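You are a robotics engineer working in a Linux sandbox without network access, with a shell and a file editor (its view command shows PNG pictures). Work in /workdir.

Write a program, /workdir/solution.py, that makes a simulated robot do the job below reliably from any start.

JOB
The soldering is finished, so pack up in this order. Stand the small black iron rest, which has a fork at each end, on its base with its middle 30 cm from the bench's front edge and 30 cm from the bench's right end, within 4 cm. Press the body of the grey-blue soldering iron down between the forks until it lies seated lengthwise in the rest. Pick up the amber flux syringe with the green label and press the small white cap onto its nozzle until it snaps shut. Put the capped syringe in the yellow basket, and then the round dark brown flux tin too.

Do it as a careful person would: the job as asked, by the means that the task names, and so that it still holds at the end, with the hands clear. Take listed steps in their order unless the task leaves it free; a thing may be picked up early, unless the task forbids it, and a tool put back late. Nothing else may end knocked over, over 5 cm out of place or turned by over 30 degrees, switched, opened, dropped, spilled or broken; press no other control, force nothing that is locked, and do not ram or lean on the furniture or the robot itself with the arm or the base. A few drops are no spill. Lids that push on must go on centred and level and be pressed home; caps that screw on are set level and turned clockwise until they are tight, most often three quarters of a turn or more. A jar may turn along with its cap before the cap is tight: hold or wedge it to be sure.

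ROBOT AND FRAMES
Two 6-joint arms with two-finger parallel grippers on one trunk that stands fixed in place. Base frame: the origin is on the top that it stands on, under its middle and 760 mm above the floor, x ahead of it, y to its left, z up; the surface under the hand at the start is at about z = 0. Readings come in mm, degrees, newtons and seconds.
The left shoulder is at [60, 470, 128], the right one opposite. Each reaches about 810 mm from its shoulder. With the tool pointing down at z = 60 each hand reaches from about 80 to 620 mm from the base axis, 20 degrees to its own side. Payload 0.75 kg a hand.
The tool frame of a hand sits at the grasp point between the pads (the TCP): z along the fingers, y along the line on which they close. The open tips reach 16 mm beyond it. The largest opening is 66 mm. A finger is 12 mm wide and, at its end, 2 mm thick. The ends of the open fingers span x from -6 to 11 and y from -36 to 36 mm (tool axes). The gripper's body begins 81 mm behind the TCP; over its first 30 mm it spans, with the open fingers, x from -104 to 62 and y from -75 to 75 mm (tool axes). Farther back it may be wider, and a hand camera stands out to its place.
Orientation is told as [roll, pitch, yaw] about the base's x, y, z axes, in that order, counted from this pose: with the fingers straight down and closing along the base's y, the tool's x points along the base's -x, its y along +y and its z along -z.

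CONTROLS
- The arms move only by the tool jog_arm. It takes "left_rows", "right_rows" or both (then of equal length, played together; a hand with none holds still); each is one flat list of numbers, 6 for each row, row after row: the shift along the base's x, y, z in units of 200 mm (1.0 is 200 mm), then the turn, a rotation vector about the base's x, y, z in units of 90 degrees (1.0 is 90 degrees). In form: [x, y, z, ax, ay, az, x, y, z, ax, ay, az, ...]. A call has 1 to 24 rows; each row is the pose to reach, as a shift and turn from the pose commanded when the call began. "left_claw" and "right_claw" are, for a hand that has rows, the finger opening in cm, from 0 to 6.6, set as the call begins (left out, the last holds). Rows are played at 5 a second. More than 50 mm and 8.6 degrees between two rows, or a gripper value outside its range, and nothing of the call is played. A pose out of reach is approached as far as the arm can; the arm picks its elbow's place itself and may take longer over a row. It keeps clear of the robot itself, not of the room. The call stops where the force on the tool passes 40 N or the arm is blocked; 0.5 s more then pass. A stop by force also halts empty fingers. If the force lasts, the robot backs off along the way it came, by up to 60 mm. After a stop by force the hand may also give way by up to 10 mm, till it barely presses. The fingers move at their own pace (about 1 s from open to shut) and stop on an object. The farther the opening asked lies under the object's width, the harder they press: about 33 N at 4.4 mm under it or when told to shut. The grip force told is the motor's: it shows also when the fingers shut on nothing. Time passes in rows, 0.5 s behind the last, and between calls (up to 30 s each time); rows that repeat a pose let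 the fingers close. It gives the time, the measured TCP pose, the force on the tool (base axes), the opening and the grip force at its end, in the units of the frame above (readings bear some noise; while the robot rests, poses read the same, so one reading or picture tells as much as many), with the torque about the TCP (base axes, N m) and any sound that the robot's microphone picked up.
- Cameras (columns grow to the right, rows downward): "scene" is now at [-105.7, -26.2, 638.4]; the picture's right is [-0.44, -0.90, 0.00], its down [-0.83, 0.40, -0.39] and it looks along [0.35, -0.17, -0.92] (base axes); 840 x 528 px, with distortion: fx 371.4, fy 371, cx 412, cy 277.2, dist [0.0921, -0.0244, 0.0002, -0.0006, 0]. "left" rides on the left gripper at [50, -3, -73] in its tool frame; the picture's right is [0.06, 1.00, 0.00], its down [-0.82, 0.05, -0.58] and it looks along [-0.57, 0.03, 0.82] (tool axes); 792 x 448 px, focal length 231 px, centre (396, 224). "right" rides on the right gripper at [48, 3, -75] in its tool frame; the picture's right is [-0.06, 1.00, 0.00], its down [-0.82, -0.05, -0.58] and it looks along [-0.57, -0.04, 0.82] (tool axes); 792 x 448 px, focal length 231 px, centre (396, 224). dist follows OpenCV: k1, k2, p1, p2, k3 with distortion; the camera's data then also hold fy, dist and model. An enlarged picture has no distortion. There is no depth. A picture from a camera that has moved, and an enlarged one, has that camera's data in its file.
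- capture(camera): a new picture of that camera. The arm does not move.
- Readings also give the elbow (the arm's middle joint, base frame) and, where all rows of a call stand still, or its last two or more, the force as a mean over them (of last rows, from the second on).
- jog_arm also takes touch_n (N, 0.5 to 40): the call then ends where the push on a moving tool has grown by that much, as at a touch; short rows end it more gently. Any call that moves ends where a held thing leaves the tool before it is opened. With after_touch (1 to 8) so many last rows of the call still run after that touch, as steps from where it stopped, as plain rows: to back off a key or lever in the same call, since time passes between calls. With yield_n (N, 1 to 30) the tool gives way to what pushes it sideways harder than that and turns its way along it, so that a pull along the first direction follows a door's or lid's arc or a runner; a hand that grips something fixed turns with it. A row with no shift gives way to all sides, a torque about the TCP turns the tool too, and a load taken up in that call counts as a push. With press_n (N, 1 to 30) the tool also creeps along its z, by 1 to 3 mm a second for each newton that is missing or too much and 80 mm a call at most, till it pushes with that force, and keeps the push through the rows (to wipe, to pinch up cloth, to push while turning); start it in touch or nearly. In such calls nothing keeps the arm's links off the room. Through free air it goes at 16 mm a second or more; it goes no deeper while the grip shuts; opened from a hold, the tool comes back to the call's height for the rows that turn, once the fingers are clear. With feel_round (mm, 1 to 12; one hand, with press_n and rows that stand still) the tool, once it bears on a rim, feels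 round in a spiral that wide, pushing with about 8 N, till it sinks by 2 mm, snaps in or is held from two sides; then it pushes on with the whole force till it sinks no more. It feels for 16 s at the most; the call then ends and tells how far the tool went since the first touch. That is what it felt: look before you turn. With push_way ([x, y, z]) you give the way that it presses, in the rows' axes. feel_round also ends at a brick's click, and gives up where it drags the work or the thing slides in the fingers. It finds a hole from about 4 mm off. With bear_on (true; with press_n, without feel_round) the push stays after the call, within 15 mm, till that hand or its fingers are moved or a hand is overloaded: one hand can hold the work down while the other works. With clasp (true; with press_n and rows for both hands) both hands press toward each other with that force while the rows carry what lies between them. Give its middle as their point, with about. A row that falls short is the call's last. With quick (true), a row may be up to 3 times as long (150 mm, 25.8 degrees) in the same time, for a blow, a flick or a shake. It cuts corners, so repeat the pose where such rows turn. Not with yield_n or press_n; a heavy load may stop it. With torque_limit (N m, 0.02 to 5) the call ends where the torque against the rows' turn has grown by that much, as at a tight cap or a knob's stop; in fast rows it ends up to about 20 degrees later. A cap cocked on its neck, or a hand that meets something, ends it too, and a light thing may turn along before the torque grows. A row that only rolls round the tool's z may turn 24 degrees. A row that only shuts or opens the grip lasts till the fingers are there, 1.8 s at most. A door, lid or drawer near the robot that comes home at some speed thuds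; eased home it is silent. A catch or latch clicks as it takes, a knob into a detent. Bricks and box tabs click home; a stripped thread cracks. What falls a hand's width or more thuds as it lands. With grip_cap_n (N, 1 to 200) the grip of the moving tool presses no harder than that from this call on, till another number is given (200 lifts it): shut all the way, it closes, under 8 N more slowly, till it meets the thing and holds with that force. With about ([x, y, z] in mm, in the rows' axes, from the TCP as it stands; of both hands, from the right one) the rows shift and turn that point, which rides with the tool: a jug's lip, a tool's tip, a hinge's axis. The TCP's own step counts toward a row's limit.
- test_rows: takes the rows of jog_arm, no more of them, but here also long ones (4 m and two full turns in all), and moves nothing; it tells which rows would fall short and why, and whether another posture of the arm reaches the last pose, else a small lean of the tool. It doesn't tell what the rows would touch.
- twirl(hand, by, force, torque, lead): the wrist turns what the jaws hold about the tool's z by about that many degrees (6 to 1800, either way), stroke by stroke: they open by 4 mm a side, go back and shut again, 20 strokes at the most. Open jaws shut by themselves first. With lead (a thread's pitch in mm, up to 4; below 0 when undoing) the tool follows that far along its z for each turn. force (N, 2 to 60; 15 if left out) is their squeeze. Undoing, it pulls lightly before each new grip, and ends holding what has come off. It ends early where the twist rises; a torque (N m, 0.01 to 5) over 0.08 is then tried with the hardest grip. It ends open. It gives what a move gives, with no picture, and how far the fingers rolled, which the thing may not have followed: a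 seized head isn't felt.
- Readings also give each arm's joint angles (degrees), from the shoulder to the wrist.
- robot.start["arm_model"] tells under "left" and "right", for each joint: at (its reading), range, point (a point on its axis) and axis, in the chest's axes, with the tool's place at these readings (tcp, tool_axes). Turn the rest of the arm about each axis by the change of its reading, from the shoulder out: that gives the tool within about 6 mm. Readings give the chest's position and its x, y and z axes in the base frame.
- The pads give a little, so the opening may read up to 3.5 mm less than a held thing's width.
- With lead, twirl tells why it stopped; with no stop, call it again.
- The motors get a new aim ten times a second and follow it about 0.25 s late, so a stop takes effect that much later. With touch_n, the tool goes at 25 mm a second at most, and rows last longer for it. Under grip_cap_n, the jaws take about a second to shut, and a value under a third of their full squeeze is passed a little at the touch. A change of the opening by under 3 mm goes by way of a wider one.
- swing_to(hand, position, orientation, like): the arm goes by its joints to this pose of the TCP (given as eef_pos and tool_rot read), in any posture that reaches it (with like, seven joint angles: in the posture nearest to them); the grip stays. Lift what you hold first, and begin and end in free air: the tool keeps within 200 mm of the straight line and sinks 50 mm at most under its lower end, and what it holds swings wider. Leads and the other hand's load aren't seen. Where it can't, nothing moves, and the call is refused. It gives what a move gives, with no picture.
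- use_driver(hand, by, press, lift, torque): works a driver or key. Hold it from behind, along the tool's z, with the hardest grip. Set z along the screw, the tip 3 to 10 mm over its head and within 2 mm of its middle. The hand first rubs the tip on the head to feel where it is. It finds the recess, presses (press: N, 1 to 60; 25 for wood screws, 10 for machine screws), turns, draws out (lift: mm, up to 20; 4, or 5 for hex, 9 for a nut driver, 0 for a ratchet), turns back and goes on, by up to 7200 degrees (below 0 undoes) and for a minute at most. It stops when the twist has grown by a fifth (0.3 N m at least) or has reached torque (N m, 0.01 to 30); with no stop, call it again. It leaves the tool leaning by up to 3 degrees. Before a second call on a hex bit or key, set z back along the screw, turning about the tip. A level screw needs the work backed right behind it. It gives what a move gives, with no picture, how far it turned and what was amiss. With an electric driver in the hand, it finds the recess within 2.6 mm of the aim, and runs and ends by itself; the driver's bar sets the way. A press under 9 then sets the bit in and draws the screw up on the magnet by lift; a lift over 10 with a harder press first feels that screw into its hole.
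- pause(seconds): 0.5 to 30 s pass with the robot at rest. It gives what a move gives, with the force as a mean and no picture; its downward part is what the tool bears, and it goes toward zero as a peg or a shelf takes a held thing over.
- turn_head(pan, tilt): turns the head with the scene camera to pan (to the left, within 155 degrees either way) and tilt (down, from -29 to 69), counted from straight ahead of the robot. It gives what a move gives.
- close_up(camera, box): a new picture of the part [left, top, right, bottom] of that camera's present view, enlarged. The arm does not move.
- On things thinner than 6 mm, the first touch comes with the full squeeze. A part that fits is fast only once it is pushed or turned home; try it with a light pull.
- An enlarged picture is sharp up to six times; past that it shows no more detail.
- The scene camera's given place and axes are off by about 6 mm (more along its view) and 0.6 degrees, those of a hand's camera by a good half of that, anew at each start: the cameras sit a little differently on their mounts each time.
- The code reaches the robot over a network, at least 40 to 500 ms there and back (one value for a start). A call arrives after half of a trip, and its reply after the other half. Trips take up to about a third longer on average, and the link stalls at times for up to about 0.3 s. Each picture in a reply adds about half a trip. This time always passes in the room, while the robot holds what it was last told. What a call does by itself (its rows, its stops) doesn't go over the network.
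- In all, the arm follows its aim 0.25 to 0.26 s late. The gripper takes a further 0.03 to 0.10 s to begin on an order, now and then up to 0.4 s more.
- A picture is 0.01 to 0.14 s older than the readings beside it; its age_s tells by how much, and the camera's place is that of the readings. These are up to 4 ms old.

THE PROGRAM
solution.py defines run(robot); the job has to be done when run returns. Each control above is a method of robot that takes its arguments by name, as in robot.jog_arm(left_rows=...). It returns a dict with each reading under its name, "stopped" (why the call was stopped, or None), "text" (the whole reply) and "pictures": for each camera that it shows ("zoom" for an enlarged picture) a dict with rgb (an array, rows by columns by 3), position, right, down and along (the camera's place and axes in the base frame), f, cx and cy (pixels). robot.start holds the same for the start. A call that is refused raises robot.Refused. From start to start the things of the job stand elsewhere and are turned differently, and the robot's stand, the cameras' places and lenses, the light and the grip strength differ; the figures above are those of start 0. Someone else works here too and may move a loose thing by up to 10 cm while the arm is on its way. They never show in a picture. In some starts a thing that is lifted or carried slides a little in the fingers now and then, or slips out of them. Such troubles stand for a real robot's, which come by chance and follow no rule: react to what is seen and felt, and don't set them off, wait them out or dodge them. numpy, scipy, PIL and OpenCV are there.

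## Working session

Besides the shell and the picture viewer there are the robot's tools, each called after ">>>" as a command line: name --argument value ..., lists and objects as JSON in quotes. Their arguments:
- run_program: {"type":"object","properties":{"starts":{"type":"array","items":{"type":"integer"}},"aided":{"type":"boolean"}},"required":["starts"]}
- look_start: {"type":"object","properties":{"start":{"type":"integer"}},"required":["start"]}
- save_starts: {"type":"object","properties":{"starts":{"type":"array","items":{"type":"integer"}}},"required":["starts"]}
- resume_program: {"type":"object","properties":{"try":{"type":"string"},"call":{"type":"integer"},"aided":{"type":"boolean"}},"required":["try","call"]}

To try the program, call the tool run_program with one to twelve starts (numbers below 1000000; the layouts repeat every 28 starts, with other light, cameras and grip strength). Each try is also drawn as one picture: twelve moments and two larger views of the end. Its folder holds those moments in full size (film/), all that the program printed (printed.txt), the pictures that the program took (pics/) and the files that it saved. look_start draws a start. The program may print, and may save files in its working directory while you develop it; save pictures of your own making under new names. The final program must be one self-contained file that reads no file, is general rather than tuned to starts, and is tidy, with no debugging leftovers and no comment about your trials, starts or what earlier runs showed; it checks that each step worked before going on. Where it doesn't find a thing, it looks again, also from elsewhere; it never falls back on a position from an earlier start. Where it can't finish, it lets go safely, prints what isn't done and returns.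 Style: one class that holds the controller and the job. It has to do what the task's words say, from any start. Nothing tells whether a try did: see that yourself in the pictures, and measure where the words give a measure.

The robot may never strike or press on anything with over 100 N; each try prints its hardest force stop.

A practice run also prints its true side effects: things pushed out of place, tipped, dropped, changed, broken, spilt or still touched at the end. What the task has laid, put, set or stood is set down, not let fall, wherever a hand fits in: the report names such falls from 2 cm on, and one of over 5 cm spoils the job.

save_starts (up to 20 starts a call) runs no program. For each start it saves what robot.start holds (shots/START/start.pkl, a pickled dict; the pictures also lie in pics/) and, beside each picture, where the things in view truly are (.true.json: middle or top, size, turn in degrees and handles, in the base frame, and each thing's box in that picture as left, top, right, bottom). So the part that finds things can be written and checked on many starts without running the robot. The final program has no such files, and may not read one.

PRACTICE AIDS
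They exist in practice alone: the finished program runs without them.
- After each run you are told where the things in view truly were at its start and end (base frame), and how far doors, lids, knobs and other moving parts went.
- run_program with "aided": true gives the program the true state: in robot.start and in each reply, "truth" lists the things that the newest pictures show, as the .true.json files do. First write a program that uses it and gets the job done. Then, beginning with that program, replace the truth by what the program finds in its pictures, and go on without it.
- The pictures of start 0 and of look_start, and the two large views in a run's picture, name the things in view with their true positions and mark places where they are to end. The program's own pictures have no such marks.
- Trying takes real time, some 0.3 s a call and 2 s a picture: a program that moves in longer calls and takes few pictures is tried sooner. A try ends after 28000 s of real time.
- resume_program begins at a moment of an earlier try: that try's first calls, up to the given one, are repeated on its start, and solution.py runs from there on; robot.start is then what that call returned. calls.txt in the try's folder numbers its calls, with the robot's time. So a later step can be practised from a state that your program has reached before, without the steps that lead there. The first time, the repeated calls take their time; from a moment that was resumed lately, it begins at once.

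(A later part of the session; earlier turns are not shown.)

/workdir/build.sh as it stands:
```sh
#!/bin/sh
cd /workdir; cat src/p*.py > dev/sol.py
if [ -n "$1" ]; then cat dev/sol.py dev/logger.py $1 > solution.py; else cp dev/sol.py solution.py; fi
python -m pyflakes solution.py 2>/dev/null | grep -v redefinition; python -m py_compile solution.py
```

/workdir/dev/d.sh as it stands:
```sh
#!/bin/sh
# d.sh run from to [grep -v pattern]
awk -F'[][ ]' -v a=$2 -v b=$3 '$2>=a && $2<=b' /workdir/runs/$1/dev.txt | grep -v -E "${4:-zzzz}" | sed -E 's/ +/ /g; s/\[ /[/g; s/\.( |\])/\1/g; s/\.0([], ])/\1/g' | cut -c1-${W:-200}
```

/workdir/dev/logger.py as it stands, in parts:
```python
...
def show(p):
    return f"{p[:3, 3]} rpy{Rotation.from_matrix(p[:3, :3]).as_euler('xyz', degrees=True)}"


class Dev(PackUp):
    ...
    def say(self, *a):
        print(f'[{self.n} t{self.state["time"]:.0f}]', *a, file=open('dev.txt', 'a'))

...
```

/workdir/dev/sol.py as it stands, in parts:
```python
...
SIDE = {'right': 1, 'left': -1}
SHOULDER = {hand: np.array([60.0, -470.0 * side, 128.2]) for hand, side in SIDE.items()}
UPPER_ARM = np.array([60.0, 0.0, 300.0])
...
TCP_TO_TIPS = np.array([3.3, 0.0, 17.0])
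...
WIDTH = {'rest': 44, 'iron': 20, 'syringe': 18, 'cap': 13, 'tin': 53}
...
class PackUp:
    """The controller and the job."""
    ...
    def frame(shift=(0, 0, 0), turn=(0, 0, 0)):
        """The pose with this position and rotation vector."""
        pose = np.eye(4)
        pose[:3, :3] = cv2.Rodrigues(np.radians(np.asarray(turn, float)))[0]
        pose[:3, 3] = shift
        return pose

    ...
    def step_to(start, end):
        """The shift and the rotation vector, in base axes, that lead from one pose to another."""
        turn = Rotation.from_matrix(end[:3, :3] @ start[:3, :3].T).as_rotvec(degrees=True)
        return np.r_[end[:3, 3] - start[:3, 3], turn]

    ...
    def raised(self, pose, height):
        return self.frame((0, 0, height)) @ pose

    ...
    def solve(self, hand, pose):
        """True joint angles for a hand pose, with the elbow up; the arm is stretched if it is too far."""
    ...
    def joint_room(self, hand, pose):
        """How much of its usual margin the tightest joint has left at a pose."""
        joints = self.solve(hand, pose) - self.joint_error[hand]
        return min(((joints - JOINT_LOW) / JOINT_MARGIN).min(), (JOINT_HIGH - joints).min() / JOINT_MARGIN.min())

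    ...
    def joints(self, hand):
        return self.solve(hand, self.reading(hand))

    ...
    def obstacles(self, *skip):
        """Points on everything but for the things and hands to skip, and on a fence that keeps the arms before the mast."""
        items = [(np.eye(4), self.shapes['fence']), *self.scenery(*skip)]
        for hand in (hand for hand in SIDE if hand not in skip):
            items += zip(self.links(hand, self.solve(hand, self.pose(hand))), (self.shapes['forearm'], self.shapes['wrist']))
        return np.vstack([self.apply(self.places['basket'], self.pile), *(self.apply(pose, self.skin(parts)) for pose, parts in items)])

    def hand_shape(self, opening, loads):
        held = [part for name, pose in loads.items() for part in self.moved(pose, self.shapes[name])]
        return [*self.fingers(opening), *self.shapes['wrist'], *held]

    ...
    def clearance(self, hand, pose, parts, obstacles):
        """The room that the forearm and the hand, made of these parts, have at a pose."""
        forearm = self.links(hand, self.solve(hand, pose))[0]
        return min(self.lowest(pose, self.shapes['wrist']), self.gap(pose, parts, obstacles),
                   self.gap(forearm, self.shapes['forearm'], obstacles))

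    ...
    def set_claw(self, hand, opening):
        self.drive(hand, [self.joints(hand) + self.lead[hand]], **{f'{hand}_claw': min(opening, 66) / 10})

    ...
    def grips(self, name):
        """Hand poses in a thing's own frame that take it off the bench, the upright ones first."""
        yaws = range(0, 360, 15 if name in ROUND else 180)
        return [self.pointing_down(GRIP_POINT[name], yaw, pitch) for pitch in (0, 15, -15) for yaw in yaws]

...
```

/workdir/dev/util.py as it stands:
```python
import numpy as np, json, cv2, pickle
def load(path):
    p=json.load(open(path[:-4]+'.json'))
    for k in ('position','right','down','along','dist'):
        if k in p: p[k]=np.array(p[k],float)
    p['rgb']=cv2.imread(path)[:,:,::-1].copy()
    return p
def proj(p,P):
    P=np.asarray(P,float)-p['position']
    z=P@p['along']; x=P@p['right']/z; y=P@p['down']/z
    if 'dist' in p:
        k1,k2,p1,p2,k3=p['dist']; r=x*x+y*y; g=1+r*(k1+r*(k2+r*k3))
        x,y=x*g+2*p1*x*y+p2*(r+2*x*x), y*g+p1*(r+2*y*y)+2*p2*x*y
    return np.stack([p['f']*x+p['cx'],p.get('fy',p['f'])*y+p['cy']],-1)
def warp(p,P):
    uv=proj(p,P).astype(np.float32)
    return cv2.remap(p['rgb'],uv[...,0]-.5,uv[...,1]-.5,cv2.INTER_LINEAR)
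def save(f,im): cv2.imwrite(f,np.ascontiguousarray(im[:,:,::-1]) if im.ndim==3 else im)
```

```bash
cd /workdir && cat dev/off.py dev/mock.py dev/t20.py
```

```text
import sys,glob,time,pickle,types; sys.path.insert(0,'/workdir/dev')
from util import load,save
from sol import *
np.set_printoptions(suppress=True,linewidth=200,precision=2)
def records(run):
    log=[l for l in pickle.load(open(run+'/log.pkl','rb'))]
    out=[]; F={c:iter(sorted(glob.glob(f'{run}/pics/*_{c}.png'),key=lambda f:int(f.split('/')[-1].split('_')[0]))) for c in ('scene','left','right','zoom')}
    for i,l in enumerate(log):
        if i==0 and not glob.glob(run+'/pics/000_*'): continue
        for c in l['pics']:
            out.append(dict(l,i=i,file=next(F[c],None),cam=c if c!='zoom' else l['kw']['camera'],zoom=c=='zoom'))
    return out
def view(J,r):
    J.state.update(r['state']); return J.make_view(r['cam'],load(r['file']))
def boot(run,n=5):
    R=records(run)
    J=PackUp(types.SimpleNamespace(start=R[0]['state']))
    S=[r for r in R if r['cam']=='scene' and not r['zoom']]
    S=S[1:6] if len(S)>5 else ([S[0]]*2+S[1:])[-5:]
    it=iter(S); J.look_round=lambda *a: view(J,next(it))
    J.calibrate_head(); del J.look_round
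    return J,R
def draw(J,v,items,pad=25,size=None):
    im=v['rgb'].astype(np.uint8).copy()
    P=[J.project(v,J.outline(p,T,v,v.get('screens',[]))[0]) for p,T in items]; A=np.vstack(P+[J.project(v,items[0][1][:3,3])[None]])
    lo=np.clip(A.min(0)-pad,0,np.array(im.shape[1::-1])-20).astype(int); hi=np.maximum(A.max(0)+pad,lo+20).astype(int)
    im=im[lo[1]:hi[1],lo[0]:hi[0]]; size=size or 380; s=size/max(im.shape[:2]); im=cv2.resize(im,None,fx=s,fy=s,interpolation=cv2.INTER_CUBIC)
    for p,c in zip(P,[(0,255,0),(255,0,255),(0,255,255),(255,0,0)]):
        for u,w in (p-lo+.5)*s-.5: cv2.circle(im,(int(round(u)),int(round(w))),1,c,-1)
    o=np.zeros((size,size,3),np.uint8); o[:im.shape[0],:im.shape[1]]=im[:size,:size]; return o
def tile(ims,cols=4,f='pics/a.jpg'):
    ims=list(ims)+[ims[0]*0]*(-len(ims)%cols); save(f,np.vstack([np.hstack(ims[i:i+cols]) for i in range(0,len(ims),cols)]))
def at(run,n):
    """controller as it was right after call n of a Dev run (mind as of the next call), and that call's view"""
    run=run if run.startswith('/') else glob.glob(f'/workdir/runs/{run}')[0]
    log=pickle.load(open(run+'/log.pkl','rb')); J=PackUp(types.SimpleNamespace(start=log[n]['state']))
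    J.__dict__.update(pickle.load(open(run+'/maps.pkl','rb'))); J.__dict__.update(log[min(n+1,len(log)-1)]['mind']); J.before=log[n]['mind']; J.log=log
    r=[r for r in records(run) if r['i']==n]
    return J,(J.make_view(r[0]['cam'],load(r[0]['file'])) if r else None)
def show(p): return f"{p[:3, 3].round(1)} rpy{Rotation.from_matrix(p[:3, :3]).as_euler('xyz', degrees=True).round(1)}"
"""kinematic dry run of the planning on true layouts"""
from off import *
import json,os
from multiprocessing import Pool
P0=pickle.load(open('/workdir/dev/pile2.pkl','rb'))
class M(PackUp):
    def __init__(J,s):
        super().__init__(types.SimpleNamespace(start={'left_width':66,'right_width':66},Refused=KeyboardInterrupt))
        T={}
        for c in ('scene','left','right'): T.update({x['name']:x for x in json.load(open(f'/workdir/shots/{s}/pics/000_{c}.true.json'))['things']})
        T.setdefault('burnt flux tin',dict(centre=(-102,57,5),yaw=0))
        f=lambda n,z,d=0: J.frame((*T[n]['centre'][:2],z),(0,0,T[n]['yaw']+d))
        o=np.round(np.array(T['flux syringe']['centre'])-(121,-166,9)).astype(int); J.o=o
        J.places.update(basket=f('yellow basket',0,180),rest=f('soldering iron rest',0),iron=f('cordless soldering iron',8.5)@J.frame((-29.8,0,0)),syringe=f('flux syringe',9,180),tin=f('burnt flux tin',5),cap=J.frame(o+(220,-100,6)))
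        J.corner=J.frame(o+(-60,-520,0))
        J.pile=J.apply(inv(J.places['basket']),P0+o)
        c=J.cells-o; b=(c[...,0]>-40)&(c[...,0]<335)&(c[...,1]>-500)&~((c[...,0]>235)&(c[...,1]>-10))&~((abs(c[...,0]-280)<40)&(abs(c[...,1]+370)<55))
        b&=(norm(J.cells[...,:2],axis=-1)>62)&~((J.cells[...,0]<0)&(abs(J.cells[...,1])<50))
        for h in SIDE: b&=(norm(J.cells[...,:2]-SHOULDER[h][:2],axis=-1)>115)&~((J.cells[...,0]<60)&(abs(J.cells[...,1])>410))
        J.bare=b.astype(np.uint8); J.out=[]; J.P={h:J.pointing_down(SHOULDER[h]+(40,230*SIDE[h],20),-90*SIDE[h]) for h in SIDE}; J.min=99
    def survey(J): J.park('left')
    def survey_basket(J): pass
    def stow(J,n):
        if 'STOW' in os.environ: return super().stow(n)
        J.travel('left',J.pointing_down(J.o+(190,165,183),180,-15)); J.loads['left']={}; J.set_claw('left',66); J.park('left'); J.stowed[n]=np.eye(4)
    def pose(J,h): return J.P[h]
    def follow(J,h,poses):
        r=min(J.joint_room(h,p) for p in poses)
        if r<0.2: J.out.append(f'JOINT {h} {r:.2f}')
        J.P[h]=poses[-1]
    def travel(J,h,p):
        parts=J.hand_shape(J.opening(h),J.loads[h]); legs=J.route(h,p,parts); ob=J.obstacles(h)
        if legs:
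            r=min(J.clearance(h,q,parts,ob) for l in legs for q in l)
            if r<13: J.out.append(f'ROUTE {h} {r:.0f} to {p[:3,3].round()}')
            if J.loads[h]: J.out.append(f'z{max(q[2,3] for l in legs for q in l):.0f}')
        for l in legs: J.follow(h,l)
    def set_claw(J,h,o): J.state[h+'_width']=min(o,66)
    def grasp(J,h,w): J.state[h+'_width']=w
    def press(J,*a): pass
    def feel_round(J,*a):
        J.out.append(f"cap@{J.P['right'][:2,3].round()} qr{J.solve('right',J.P['right']).round()[2:]} ql{J.solve('left',J.P['left']).round()[2:]} gap{J.clearance('right',J.P['right'],J.hand_shape(33,{}),J.obstacles('right','syringe')):.0f}"); J.sound='snap'
    def look(J,h): return dict(camera=h,placed=True)
    def capture(J,h): return None
    def nozzle_views(J,h): return []
    def fit(J,parts,pose,*a): return pose,1
    def look_again(J): J.park('left')
    def pick(J,h,n,g):
        p=J.places[n]@g; e=(J.joint_room(h,p),J.clearance(h,p,J.hand_shape(min(WIDTH[n]+PLAY,66),{}),J.obstacles(h,n)))
        J.out.append(f'{h[0].upper()}:{n}'+(f'({e[0]:.1f},{e[1]:.0f})' if e[0]<1 or e[1]<14 else '')+('/' if p[2,2]>-.99 else '')); super().pick(h,n,g)
    def hand_over(J,*a):
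        super().hand_over(*a); J.out.append(f"over@{J.P['left'][:3,3].round()}")
    def deepest(J,n,turns,sl):
        t=time.time(); r=super().deepest(n,turns,sl); p=r[2]; J.out+=[f'{time.time()-t:.0f}s sl{r[1]}']*(len(sl)>1); L=p@J.loads['left'][n]
        if len(turns)==1: J.out.append(f"in:{(p[:3,3]-J.places['basket'][:3,3]).round()}{Rotation.from_matrix((p@J.frame(turn=(180,0,0)))[:3,:3]).as_euler('xyz',degrees=True).round()} c{L[2,3]:.0f} low{J.lowest(L,J.shapes[n]):.0f}")
        return r
    def require(J,c,t):
        if not c: J.out.append('FAIL '+t); raise SystemError
def one(s):
    cv2.setNumThreads(1); J=M(s); t=time.time()
    try: J.run()
    except SystemError: pass
    return f'{s} {J.o[:2]} {time.time()-t:.0f}s '+' '.join(J.out).replace('.]',']').replace('. ',' ').replace('  ',' ').replace('  ',' ')
if __name__=='__main__':
    for r in Pool(2).imap(one,[int(a) for a in sys.argv[1:]] or range(28)): print(r,flush=True)
from off import *
from multiprocessing import Pool
def one(run):
    cv2.setNumThreads(1); out=[]; J,_=at(run,30); log=J.log
    for r in records('/workdir/runs/'+run):
        if r['cam']=='scene' or r['zoom'] or r['name']!='capture': continue
        n=r['i']; h=r['cam']; J.state=dict(log[n]['state']); J.__dict__.update(log[min(n+1,len(log)-1)]['mind'])
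        v=J.make_view(h,load(r['file'])); last=[]
        def m(*a):
            x=PackUp.match_grain(*a); last[:]=[J.apply(inv(v['pose']),x[0]),x[1],x[2]]; return x
        J.match_grain=m; J.register(v,2)
        if v['placed'] and len(last[0])>80: out.append(dict(n=n,h=h,q=np.delete(J.state[h+'_joint angles'],2),q7=J.state[h+'_joint angles'],reading=J.reading(h),true=J.pose(h),e=J.joint_error[h].copy(),told=v['told'],mount=J.mount[h],m=list(last),lead=J.lead[h],t=J.state['time']))
    return run,out
if __name__=='__main__':
    D=dict(Pool(2).map(one,['019_start0','019_start2','019_start5','019_start11'])); pickle.dump(D,open('dev/regs.pkl','wb'))
    for run in ('019_start11','019_start2'):
        for h in SIDE:
            q=None; print(run,h)
            for d in D[run]:
                if d['h']==h and (q is None or abs(d['q']-q).max()>15): q=d['q']; print(d['n'],len(d['m'][0]),q.round().astype(int),d['e'].round(1))
```

```bash
cd /workdir && cat > dev/t21.py <<'E'
from off import *
D=pickle.load(open('dev/regs.pkl','rb')); J=PackUp(types.SimpleNamespace(start={}))
def links(hand,q,p):
    side=SIDE[hand]; f=J.frame
    sh,fo=np.radians(np.cumsum(q[1:3])); reach=(UPPER_ARM@(np.cos(sh),0,np.sin(sh))+300*np.sin(fo))/1000
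    j=q+p[:6]+p[12:18]*np.sin(np.radians(q))+p[18:24]*np.cos(np.radians(q))+np.array([0,p[24]*reach,p[25]*np.sin(fo),0,0,0])*3
    upper=f(SHOULDER[hand]+p[6:9],(p[9],p[10],0))@f(turn=(0,0,side*j[0]))@f(turn=(0,j[1],0))@f(turn=(0,0,p[11]))
    fore=upper@f(UPPER_ARM,(0,j[2],0))@f(turn=(0,0,side*j[3]))
    wrist=fore@f((0,0,300),(0,j[4],0))@f(turn=(0,0,side*j[5]))
    return wrist@f(TCP_TO_TIPS+(0,0,200))@f(p[26:29],p[29:32])
models={'off':range(6),'off+tool':[*range(6),26,27,28],'off+tool6':[*range(6),*range(26,32)],'off+base':range(9),'off+base+tool':[*range(9),26,27,28],'+tilt':[*range(11),26,27,28],'off+roll':[*range(6),11,26,27,28],'sag':[*range(6),24,25,26,27,28],'sin':[*range(6),*range(12,24),26,27,28]}
for run in D:
  for h in SIDE:
    R=[];q=None
    for d in D[run]:
        if d['h']==h and (q is None or abs(d['q']-q).max()>8): q=d['q']; R.append(d)
    print(run,h,len(R))
    if len(R)<6: continue
    for name,idx in models.items():
        idx=list(idx)
        def res(x,R=R):
            p=np.zeros(32); p[idx]=x
            return np.array([J.step_to(links(h,d['q'],p)@inv(links(h,d['q'],0*p))@d['reading'],d['true']) for d in R])
        s=least_squares(lambda x:np.r_[(res(x)*(1,1,1,3,3,3)).ravel(),x*0.05],np.zeros(len(idx)),loss='soft_l1')
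        r=res(s.x); print(f'  {name:14s}',np.sqrt((r**2).mean(0)).round(1),norm(r[:,:3],axis=1).max().round(1),s.x.round(1) if len(idx)<16 else '')
E
OMP_NUM_THREADS=1 python dev/t21.py
```

```text
019_start0 right 8
  off            [1.2 1.  1.4 0.3 0.4 0.1] 2.9 [-0.8 -1.   0.2  2.3  0.2 -0.8]
  off+tool       [1.  0.6 1.2 0.3 0.4 0.1] 2.2 [-0.9 -0.8  0.2  2.3  0.  -0.9  1.2  0.5 -1. ]
  off+tool6      [1.  0.6 1.1 0.3 0.2 0.1] 2.2 [-0.9 -0.6  0.1  2.3  0.2 -0.4  1.2  0.5 -1.2 -0.2 -0.5 -0.4]
  off+base       [0.6 0.7 1.  0.3 0.4 0.1] 2.0 [-0.6 -0.5 -0.5  2.4  0.5 -0.7  0.8 -3.6 -1. ]
  off+base+tool  [0.5 0.3 0.8 0.3 0.4 0.1] 1.6 [-0.6 -0.3 -0.5  2.4  0.2 -0.7  0.6 -3.8  1.4  0.9  0.3  1.4]
  +tilt          [0.1 0.2 0.1 0.2 0.3 0.1] 0.4 [-0.6 -0.5 -0.4  2.1  0.3 -0.6  0.6 -3.3  0.3  0.   0.5  0.9  0.7  0.4]
  off+roll       [0.9 0.6 1.2 0.3 0.4 0.1] 2.1 [-0.2 -0.8  0.3  2.3 -0.  -0.8 -0.7  1.2  0.5 -1.2]
  sag            [1.  0.4 1.  0.2 0.4 0.1] 2.3 [-0.9 -1.7  0.   2.3  0.1 -0.9  0.8  0.1  1.   0.6 -0.6]
  sin            [0.7 0.4 0.8 0.2 0.4 0.1] 1.7 
019_start0 left 8
  off            [1.6 1.4 0.8 0.2 0.2 0.1] 3.2 [ 1.2  0.6 -0.6 -3.3 -0.6 -0.2]
  off+tool       [1.3 1.  0.3 0.2 0.2 0.1] 2.5 [ 1.   0.5 -0.8 -3.4 -0.2 -0.4 -0.7 -1.8  2.7]
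  off+tool6      [1.2 0.9 0.3 0.2 0.1 0.1] 2.0 [ 1.   0.5 -0.8 -3.2 -0.3 -0.2 -0.5 -1.4  2.6 -0.2  0.1  0.3]
  off+base       [0.3 0.9 0.6 0.1 0.2 0. ] 1.8 [ 0.9  0.4 -0.1 -3.4 -0.6 -0.6 -2.4 -3.5  0.9]
  off+base+tool  [0.2 0.3 0.3 0.1 0.2 0. ] 0.9 [ 0.8  0.4 -0.1 -3.4 -0.7 -0.7 -2.4 -2.9  2.9 -0.1 -1.   2.4]
  +tilt          [0.1 0.4 0.2 0.1 0.1 0. ] 0.7 [ 0.9  0.  -0.1 -3.3 -0.6 -0.6 -1.3 -2.8  1.9  0.3 -0.1 -0.2 -0.9  2. ]
  off+roll       [1.2 1.  0.3 0.2 0.2 0.1] 2.4 [ 0.9  0.5 -0.8 -3.4 -0.2 -0.3 -0.2 -0.7 -1.8  2.6]
  sag            [1.2 1.1 0.3 0.2 0.2 0.1] 2.5 [ 1.   0.5 -1.8 -3.4 -0.2 -0.4  0.   0.3 -0.7 -1.9  2.7]
  sin            [0.5 0.4 0.2 0.2 0.2 0.2] 1.3 
019_start2 right 8
  off            [1.2 0.6 0.9 0.2 0.3 0.1] 2.5 [ 2.4  0.8 -0.4 -5.5 -1.1  5.7]
  off+tool       [1.2 0.5 0.8 0.2 0.3 0.1] 2.2 [ 2.3  0.7 -0.5 -5.5 -0.9  5.7  0.4 -0.1  0.9]
  off+tool6      [1.  0.5 0.8 0.2 0.2 0.1] 2.1 [ 2.2  0.8 -0.6 -5.3 -0.8  2.7  0.2 -0.   1.  -0.  -0.4  2.7]
  off+base       [0.6 0.6 0.6 0.2 0.3 0.1] 1.6 [ 1.9  0.4 -0.1 -5.5 -1.   5.3 -2.1  2.6 -0.2]
  off+base+tool  [0.5 0.5 0.5 0.2 0.2 0.1] 1.3 [ 1.7  0.4  0.1 -5.6 -1.3  5.1 -2.3  3.   2.1  1.1  0.4  1.1]
  +tilt          [0.3 0.2 0.2 0.2 0.1 0. ] 0.6 [ 1.7  0.2  0.1 -5.3 -1.2  5.  -2.   3.   1.6 -0.4 -0.2  0.8 -0.   0.9]
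  off+roll       [1.1 0.5 0.8 0.2 0.3 0.1] 2.1 [ 2.6  0.7 -0.5 -5.6 -0.9  5.7 -0.3  0.4 -0.1  0.9]
  sag            [1.2 0.6 0.6 0.3 0.3 0.1] 2.3 [ 2.4  1.  -1.3 -5.6 -1.   5.8 -0.3  0.3  0.3 -0.3  0.5]
  sin            [0.8 0.6 0.5 0.2 0.2 0.1] 1.9 
019_start2 left 7
  off            [1.1 1.4 1.8 0.3 0.2 0.1] 4.0 [ 0.9  0.7 -0.8 -4.4  0.7 -0.4]
  off+tool       [1.  0.8 1.1 0.3 0.2 0.2] 2.6 [ 1.   0.4 -0.9 -4.3  1.2 -0.4 -1.1  0.3  3. ]
  off+tool6      [0.8 0.9 1.  0.3 0.2 0.2] 2.2 [ 1.   0.3 -0.9 -4.5  1.1 -0.1 -0.8 -0.   3.1  0.3  0.2  0.1]
  off+base       [0.3 0.5 0.7 0.2 0.1 0.1] 2.0 [ 1.4 -0.2  0.2 -4.4  0.8  0.1  5.7 -4.4  0.1]
  off+base+tool  [0.2 0.4 0.7 0.2 0.1 0.1] 1.9 [ 1.4 -0.2  0.2 -4.4  0.7  0.   5.2 -3.6  1.7 -0.2  0.1  1.3]
  +tilt          [0.2 0.4 0.7 0.2 0.1 0.1] 1.8 [ 1.4 -0.6  0.2 -4.4  0.7 -0.   4.9 -3.5  1.6  0.5  0.2 -0.2  0.1  1.3]
  off+roll       [1.  0.8 1.1 0.3 0.2 0.2] 2.6 [ 0.8  0.4 -0.9 -4.3  1.2 -0.4 -0.2 -1.1  0.3  3. ]
  sag            [0.9 0.8 0.6 0.2 0.2 0.2] 2.6 [ 1.   1.1  0.1 -4.3  1.2 -0.4 -0.5 -0.4 -0.6  0.4  2. ]
  sin            [0.6 0.6 0.6 0.3 0.2 0.2] 1.5 
019_start5 right 4
019_start5 left 2
019_start11 right 15
  off            [1.5 0.9 0.9 0.1 0.2 0.1] 4.1 [ 2.   0.9 -0.8 -6.   0.4  2.9]
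  off+tool       [1.2 0.4 0.8 0.2 0.2 0.1] 3.1 [ 2.   0.8 -1.1 -6.   0.7  2.9  0.2  0.1  2.3]
  off+tool6      [1.2 0.4 0.7 0.1 0.1 0.1] 3.2 [ 2.   0.6 -1.  -5.9  0.6  1.4  0.2  0.   2.6  0.2  0.2  1.4]
  off+base       [0.2 0.4 0.5 0.1 0.2 0.1] 1.5 [ 1.9  0.2 -0.2 -5.9  0.5  2.7  0.4  4.1 -1.3]
  off+base+tool  [0.1 0.3 0.5 0.1 0.2 0.1] 1.5 [ 1.9  0.3 -0.3 -5.9  0.5  2.7  0.4  4.  -0.4  0.6  0.   0.7]
  +tilt          [0.1 0.3 0.3 0.1 0.2 0.1] 1.1 [ 1.9 -0.1 -0.3 -5.9  0.6  2.7  0.4  4.2 -0.5 -0.4  0.   0.6 -0.1  0.9]
  off+roll       [1.2 0.4 0.8 0.2 0.2 0.1] 3.0 [ 1.9  0.8 -1.1 -6.   0.7  2.8  0.1  0.2  0.1  2.3]
  sag            [1.1 0.4 0.5 0.2 0.2 0.1] 3.1 [ 2.   1.4 -0.8 -6.   0.8  2.8 -0.7 -0.1  0.3  0.   2.5]
  sin            [0.4 0.4 0.4 0.2 0.2 0.2] 1.4 
019_start11 left 6
  off            [4.8 0.6 0.5 0.2 0.3 0.2] 6.9 [ 0.3  0.1  0.3  0.4 -2.5  2.2]
  off+tool       [1.5 1.2 0.6 0.3 0.2 0.1] 3.8 [ 0.7  0.3  0.8  0.3 -3.3  2.5  1.9 -4.3 -4. ]
  off+tool6      [1.5 1.2 0.5 0.3 0.2 0.1] 3.8 [ 0.7  0.3  0.8  0.3 -3.4  1.4  1.9 -4.4 -4.  -0.   0.  -1.1]
  off+base       [0.4 0.5 0.3 0.1 0.2 0.1] 0.9 [ -0.6   0.1   0.8   0.5  -2.8   1.3 -10.2  -1.9   3.2]
  off+base+tool  [0.3 0.3 0.3 0.1 0.1 0.1] 0.8 [-0.4  0.2  0.7  0.4 -2.9  1.5 -8.7 -1.6  2.2  0.8 -0.8 -1. ]
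  +tilt          [0.2 0.1 0.2 0.1 0.1 0.1] 0.4 [-0.2 -0.3  0.6  1.2 -2.7  1.6 -5.2 -1.1  1.4  0.6 -0.7  0.9 -0.5 -0.8]
  off+roll       [1.5 1.1 0.6 0.3 0.2 0.1] 4.0 [ 0.9  0.3  0.8  0.3 -3.3  2.5  0.3  1.8 -4.5 -3.8]
  sag            [1.4 1.1 0.8 0.2 0.2 0.1] 3.5 [ 0.8  0.6 -5.9  0.3 -3.5  2.5 -0.1  2.3  2.2 -4.3 -4.9]
  sin            [0.6 0.4 0.5 0.2 0.1 0.1] 1.2 
```

```bash
cd /workdir
cp -r src old/src_c; grep -rn "test_rows" --include=*.txt runs | head -5; python - <<'E'
import json,numpy as np
for s in range(28):
    T={}
    for c in ('scene','left','right'): T.update({x['name']:x for x in json.load(open(f'/workdir/shots/{s}/pics/000_{c}.true.json'))['things']})
    g=lambda n:(*[round(v) for v in T[n]['centre'][:2]],round(T[n]['yaw'])) if n in T else None
    print(s,'iron',g('cordless soldering iron'),'rest',g('soldering iron rest'),'syr',g('flux syringe'),'tin',g('burnt flux tin'))
print(list(T))
E
W=230 dev/d.sh 019_start5 40 100 'fit|register' | head -40
```

```text
runs/003_start0/calls.txt:10:10 7.1 s test_rows
0 iron (32, -224, 97) rest (365, -118, 167) syr (121, -166, -81) tin (115, 11, -12)
1 iron (81, -290, -41) rest (346, -103, -140) syr (121, -166, -81) tin (188, -50, 168)
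2 iron (62, -323, 166) rest (300, -201, 133) syr (121, -216, -81) tin (4, -117, 170)
3 iron (26, -193, 94) rest (317, -145, -31) syr (121, -166, -81) tin (113, -42, -107)
4 iron (62, -297, -87) rest (315, -252, -57) syr (121, -166, -81) tin (34, 91, 162)
5 iron (-85, -354, 14) rest (230, -236, 88) syr (21, -266, -81) tin (-93, -105, 144)
6 iron (110, -303, -90) rest (365, -101, -138) syr (121, -166, -81) tin (146, -30, -56)
7 iron (-8, -247, -106) rest (346, -171, 83) syr (121, -166, -81) tin (52, -96, 156)
8 iron (81, -313, -18) rest (296, -154, 5) syr (121, -216, -81) tin (130, -64, 16)
9 iron (50, -263, 108) rest (291, -154, -70) syr (121, -166, -81) tin (93, 63, 83)
10 iron (-7, -208, 103) rest (350, -171, 70) syr (121, -166, -81) tin (125, 84, 52)
11 iron (-69, -308, -62) rest (207, -134, -77) syr (21, -166, -81) tin None
12 iron (30, -203, 109) rest (356, -120, 156) syr (121, -166, -81) tin (227, -50, -172)
13 iron (21, -273, -47) rest (346, -102, 15) syr (121, -166, -81) tin (56, 81, -177)
14 iron (80, -343, -172) rest (343, -214, -179) syr (121, -216, -81) tin (100, 39, -4)
15 iron (33, -293, -86) rest (361, -247, -77) syr (121, -216, -81) tin (115, -45, 68)
16 iron (31, -301, -76) rest (379, -169, -104) syr (121, -216, -81) tin (115, -62, -54)
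17 iron (-82, -306, 77) rest (262, -200, 33) syr (21, -266, -81) tin (-90, -126, -91)
18 iron (22, -292, -167) rest (352, -129, 148) syr (121, -166, -81) tin (116, 50, -77)
19 iron (110, -303, -90) rest (302, -125, 67) syr (121, -166, -81) tin (2, -105, 147)
20 iron (-29, -330, 162) rest (260, -164, 89) syr (71, -216, -81) tin (-46, -128, 50)
21 iron (0, -248, -122) rest (317, -93, 64) syr (121, -166, -81) tin (37, 106, -52)
22 iron (5, -213, 118) rest (359, -136, 21) syr (121, -166, -81) tin (96, 23, -73)
23 iron (66, -293, 0) rest (307, -160, 115) syr (121, -216, -81) tin (18, -113, -63)
24 iron (-4, -288, 88) rest (317, -252, -52) syr (121, -216, -81) tin (88, -126, -166)
25 iron (58, -254, 180) rest (321, -150, 33) syr (121, -166, -81) tin (121, 60, 36)
26 iron (16, -226, 95) rest (251, -124, -89) syr (71, -216, -81) tin (-64, -93, -68)
27 iron (24, -286, -85) rest (311, -137, -74) syr (121, -166, -81) tin (147, -69, -67)
['soldering iron rest', 'repair bench', 'cordless soldering iron', 'iron rest', 'flux syringe', 'yellow basket', 'burnt flux tin', 'power bank button', 'yellow tester screwdriver', 'wireless power bank', 'charging board', 'green precision screwdriver', 'charger power button', 'blue rear housing', 'black SIM tray', 'long tweezers']
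[40 t60] slide right [-1.6 0.6 -1.7] left [0.4 -0.4 1.3 0 0.1 -0 ] F [1.5, 1.7, 7] 
[41 t61] slide right [0.4 -0.4 1.3] left [0.3 -1.1 0.2 0 -0 -0.2] F [-1.5, -0.8, -9.5] 
[42 t63] claw right 0 -> 43.5 26.8 at [230.5 -238.1 2.1]
[43 t66] slide right [0 0 30] left [0.1 -0.2 0.6 0 -0.1 -0 ] F [-0.4, -0.1, -11.1] 
[45 t70] jog_arm TEXT ['stopped in row 11 (right hand): the held thing left the tool; the commanded pose is now the measured one'] stopped in row 11 (right hand): the held thing left the tool; the commanded pose is now the measure
[45 t70] TROUBLE the right arm was stopped: stopped in row 11 (right hand): the held thing left the tool; the commanded pose is now the measured one
[46 t72] slide right [0 0 30] left [-3 -3.1 0.5 0.2 -0.1 0 ] F [1, 1.5, -8.7] 
[47 t76] travel right [230 -360 178.2] rpy[-180 0 -147] q [33 -29 124 0 85 -0] left [-0.9 0.9 -0 -0.1 -1.4 0.4]
[48 t78] travel left [230 360 178.2] rpy[180 0 147] q [33 -29 124 -0 85 -0] left [0.2 1.6 1.1 0.3 -0.1 0 ]
[61 t90] claw right 64 -> 64.4 0.2 at [231.5 -360 180.8]
[62 t95] travel right [194.2 -268.8 45.8] rpy[180 0 105] q [56 -13 137 -0 55 131] left [0.6 0.4 0.6 1.6 -0.2 -0.3]
[64 t98] slide right [0.4 -0.1 -22.8] left [1.5 0.9 1.1 0.2 -0 0.2] F [-0.1, 3.2, 6] 
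[66 t101] slide right [1.3 0.9 -20.6] left [-0.4 -1 -1.2 -0.2 0.2 0.2] F [2.1, 2.1, 7.1] 
[67 t103] slide right [-0.4 -1 -1.2] left [0.4 0.2 1.3 -0 -0.3 0 ] F [0.2, 2.4, 5] 
[68 t105] slide right [0.4 0.2 1.3] left [-0.4 0.3 0.7 -0.1 -0.1 -0.1] F [0.1, -0.5, -8.6] 
[69 t107] claw right 0 -> 43.5 27.2 at [194.6 -268.9 1.6]
[70 t109] slide right [0 0 30] left [-0.1 0.2 0.5 0.1 -0.2 -0.1] F [-1.1, 0.7, -11.7] 
[72 t113] travel right [143.4 -321.2 25.3] rpy[-179.7 0.2 135.4] q [60 -24 152 -0 52 104] left [0.5 1.2 -0.8 0.2 -0.4 0.6]
[74 t116] slide right [0.6 0.9 -17.8] left [1.8 2.6 -0.3 0.5 -0.4 -0.7] F [-1, 1.2, 5.9] 
[75 t118] slide right [1.8 2.6 -0.3] left [-0.3 -0.3 1 0.1 0.1 0.3] F [-5.8, -6.5, -1.7] 
[76 t120] slide right [-0.3 -0.3 -8 ] left [0.7 0.5 -1.1 0.2 -0.3 0.2] F [-1.8, -1.4, 15.7] 
[79 t125] claw right 64 -> 62.3 0.1 at [144.8 -317.7 0.5]
[80 t128] slide right [0 0 45] left [0.6 1.9 0.8 0.3 -0.2 -0 ] F [1.6, 0.6, -9.5] 
[82 t130] claw right 40 -> 39.7 0.1 at [144 -319.4 45 ]
[85 t138] travel right [-106.1 -360.6 48 ] rpy[180 -15 -166.1] q [131 -28 151 17 51 107] left [-0.4 -0.1 -1.6 0.3 0 0.3]
[87 t141] slide right [2.6 2.4 -25.5] left [-1 -0.6 1.4 0 0.1 0.1] F [-0.7, -1.6, 7.5] 
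[89 t142] jog_arm TEXT ["right hand out of reach, approached as far as the arm can: row 2 (row 2: the arm would meet the robot's body; short by 6 mm and 0 degrees)"] None
[89 t142] slide right [-0.9 -1 -20.8] left [-1.1 -0.8 -20.5 0.1 0.1 0.1] F [-0.4, -1.4, 7.1] 
[89 t142] TROUBLE the right hand is held up
[90 t145] slide right [0 0 30] left [0.4 -2 -0.3 -0.4 -0.3 -0.4] F [-2.9, -0.6, -9.6] 
[91 t150] travel right [230 -360 178.2] rpy[-180 0 -147] q [33 -29 124 0 85 -0] left [2.8 -1.6 -2.3 -0.3 -1.6 0.5]
[92 t152] travel left [230 360 178.2] rpy[180 0 147] q [33 -29 124 -0 85 -0] left [-0.4 0.6 0.4 -0.5 -0.3 0.1]
```

```bash
cd /workdir && cat > dev/e4.py <<'E'


def main(J):
    import json
    out = []
    J.places['basket'] = J.frame((2000, 0, 0)); J.pile = np.zeros((1, 3))
    ob = J.obstacles('right')
    J.set_claw('right', 40)
    first = 0
    for s in (1, 2, 4, 5, 8, 11, 13, 14, 17, 20, 21, 23, 26):
        T = {}
        for c in ('scene', 'left', 'right'): T.update({x['name']: x for x in json.load(open(f'/workdir/shots/{s}/pics/000_{c}.true.json'))['things']})
        T.setdefault('burnt flux tin', dict(centre=(-102, 57, 5), yaw=0))
        f = lambda n, z, d=0: J.frame((*T[n]['centre'][:2], z), (0, 0, T[n]['yaw'] + d))
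        for name, place in (('iron', f('cordless soldering iron', 8.5) @ J.frame((-29.8, 0, 0))), ('tin', f('burnt flux tin', 5))):
            parts = J.hand_shape(min(66, WIDTH[name] + 20), {})
            for g in J.grips(name)[::1 if name == 'iron' else 5]:
                p = place @ g
                c = J.clearance('right', p, parts, ob)
                if J.joint_room('right', p) < 0.1 or c < 3: continue
                a, b = J.joints('right'), J.solve('right', J.raised(p, 150))
                poses = [J.links('right', q)[1] for q in np.linspace(a, b, 6)] + [J.raised(p, 20), p]
                st, *en = [x @ J.frame(-TCP_TO_TIPS) for x in poses]
                rows = np.array([J.step_to(st, e) for e in en]) / (200, 200, 200, 90, 90, 90)
                r = J.robot.test_rows(right_rows=rows.ravel().tolist())
                if first < 1: J.say({k: v for k, v in r.items()}); first += 1
                J.say(s, name, show(p), round(c), J.solve('right', p).round(), r['text'][:400].replace('\n', '|'))
E
./build.sh dev/e4.py
```

```text
(no output)
```

>>> run_program --starts '[0]' --aided true

```text
start 0: the program ran to its end; ended at 42 s after 170 calls; force stops 0; side effects: none; picture: runs/020_start0/film.png
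truly, at the start (base frame, mm): soldering iron rest middle [365.0, -118.0, 14.0], turned 167.0 degrees; cordless soldering iron middle [32.0, -224.0, 9.0], turned 97.0 degrees; iron rest top [359.0, -117.0, 18.0], turned 167.0 degrees; flux syringe middle [121.0, -166.0, 9.0], turned -81.0 degrees; yellow basket middle [275.0, 120.0, 47.0], turned -90.0 degrees; burnt flux tin middle [115.0, 11.0, 5.0], turned -12.0 degrees; yellow tester screwdriver middle [408.0, 471.0, 9.0], turned 40.0 degrees; green precision screwdriver middle [475.0, 421.0, 10.0], turned -6.0 degrees; power bank button middle [364.0, -395.0, 19.0], slid to -0.0 (shut 0.0, open 2.0); charging board middle [280.0, -370.0, 3.0], turned -90.0 degrees; yellow precision screwdriver middle [471.0, 465.0, 10.0], turned -156.0 degrees; black SIM tray middle [461.0, 480.0, 3.0], turned 118.0 degrees; thin grey flex strip middle [470.0, 400.0, 3.0], turned -16.0 degrees; blue rear housing middle [426.0, 590.0, 10.0], turned 48.0 degrees; silver SIM tray middle [512.0, 437.0, 3.0], turned -134.0 degrees; volume key middle [517.0, 508.0, 3.0], turned 86.0 degrees
truly, at the end (base frame, mm): soldering iron rest middle [365.0, -118.0, 14.0], turned 167.0 degrees; cordless soldering iron middle [32.0, -224.0, 9.0], turned 97.0 degrees; iron rest top [359.0, -117.0, 18.0], turned 167.0 degrees; flux syringe middle [121.0, -166.0, 9.0], turned -81.0 degrees; yellow basket middle [275.0, 120.0, 47.0], turned -90.0 degrees; burnt flux tin middle [115.0, 11.0, 5.0], turned -12.0 degrees; yellow tester screwdriver middle [408.0, 471.0, 9.0], turned 40.0 degrees; green precision screwdriver middle [475.0, 421.0, 10.0], turned -6.0 degrees; power bank button middle [364.0, -395.0, 19.0], slid to -0.0 (shut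 0.0, open 2.0); yellow precision screwdriver middle [471.0, 465.0, 10.0], turned -156.0 degrees; charging board middle [280.0, -370.0, 3.0], turned -90.0 degrees; black SIM tray middle [461.0, 480.0, 3.0], turned 118.0 degrees; thin grey flex strip middle [470.0, 400.0, 3.0], turned -16.0 degrees; blue rear housing middle [426.0, 590.0, 10.0], turned 48.0 degrees; silver SIM tray middle [512.0, 437.0, 3.0], turned -134.0 degrees; volume key middle [517.0, 508.0, 3.0], turned 86.0 degrees
truly, parts that move: power bank button slides from 0 (shut) to 2 (open) mm: -0 at the start, -0 to -0 on the way, -0 at the end
```

```bash
cd /workdir && head -c 1200 runs/020_start0/dev.txt; echo; wc runs/020_start0/dev.txt
```

```text
[1 t2] claw right 40 -> 40.0 0.0 at [ 282.6 -357.1  265.3]
[1 t2] {'stopped': None, 'text': 'every row is in reach', 'every row is in reach': '', 'truth': [{'name': 'soldering iron rest', 'centre': [365.0, -118.0, 14.0], 'size': [112.0, 44.0, 28.0], 'yaw': 167.0, 'tilt': 0, 'foot_top_z': [0.0, 28.0]}, {'name': 'cordless soldering iron', 'centre': [32.0, -224.0, 9.0], 'size': [175.0, 20.0, 17.0], 'yaw': 97.0, 'tilt': 0, 'foot_top_z': [0.0, 17.0]}, {'name': 'iron rest', 'top': [359.0, -117.0, 18.0], 'size': [200.0, 24.0], 'yaw': 167.0}, {'name': 'flux syringe', 'centre': [121.0, -166.0, 9.0], 'size': [18.0, 24.0, 86.0], 'yaw': -81.0, 'tilt': 90, 'foot_top_z': [-1.0, 18.0]}, {'name': 'yellow basket', 'centre': [275.0, 120.0, 47.0], 'size': [239.0, 132.0, 94.0], 'yaw': -90.0, 'tilt': 0, 'foot_top_z': [0.0, 94.0]}, {'name': 'burnt flux tin', 'centre': [115.0, 11.0, 5.0], 'size': [53.0, 52.0, 10.0], 'yaw': -12.0, 'tilt': 0, 'foot_top_z': [0.0, 10.0]}, {'name': 'yellow tester screwdriver', 'centre': [408.0, 471.0, 9.0], 'size': [137.0, 14.0, 14.0], 'yaw':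 40.0, 'tilt': 0, 'foot_top_z': [1.0, 16.0]}, {'name': 'green precision screwdriver', 'centre': [475.0, 421.0, 10.0], 'size': [125.0, 18
  172  6638 32994 runs/020_start0/dev.txt
```

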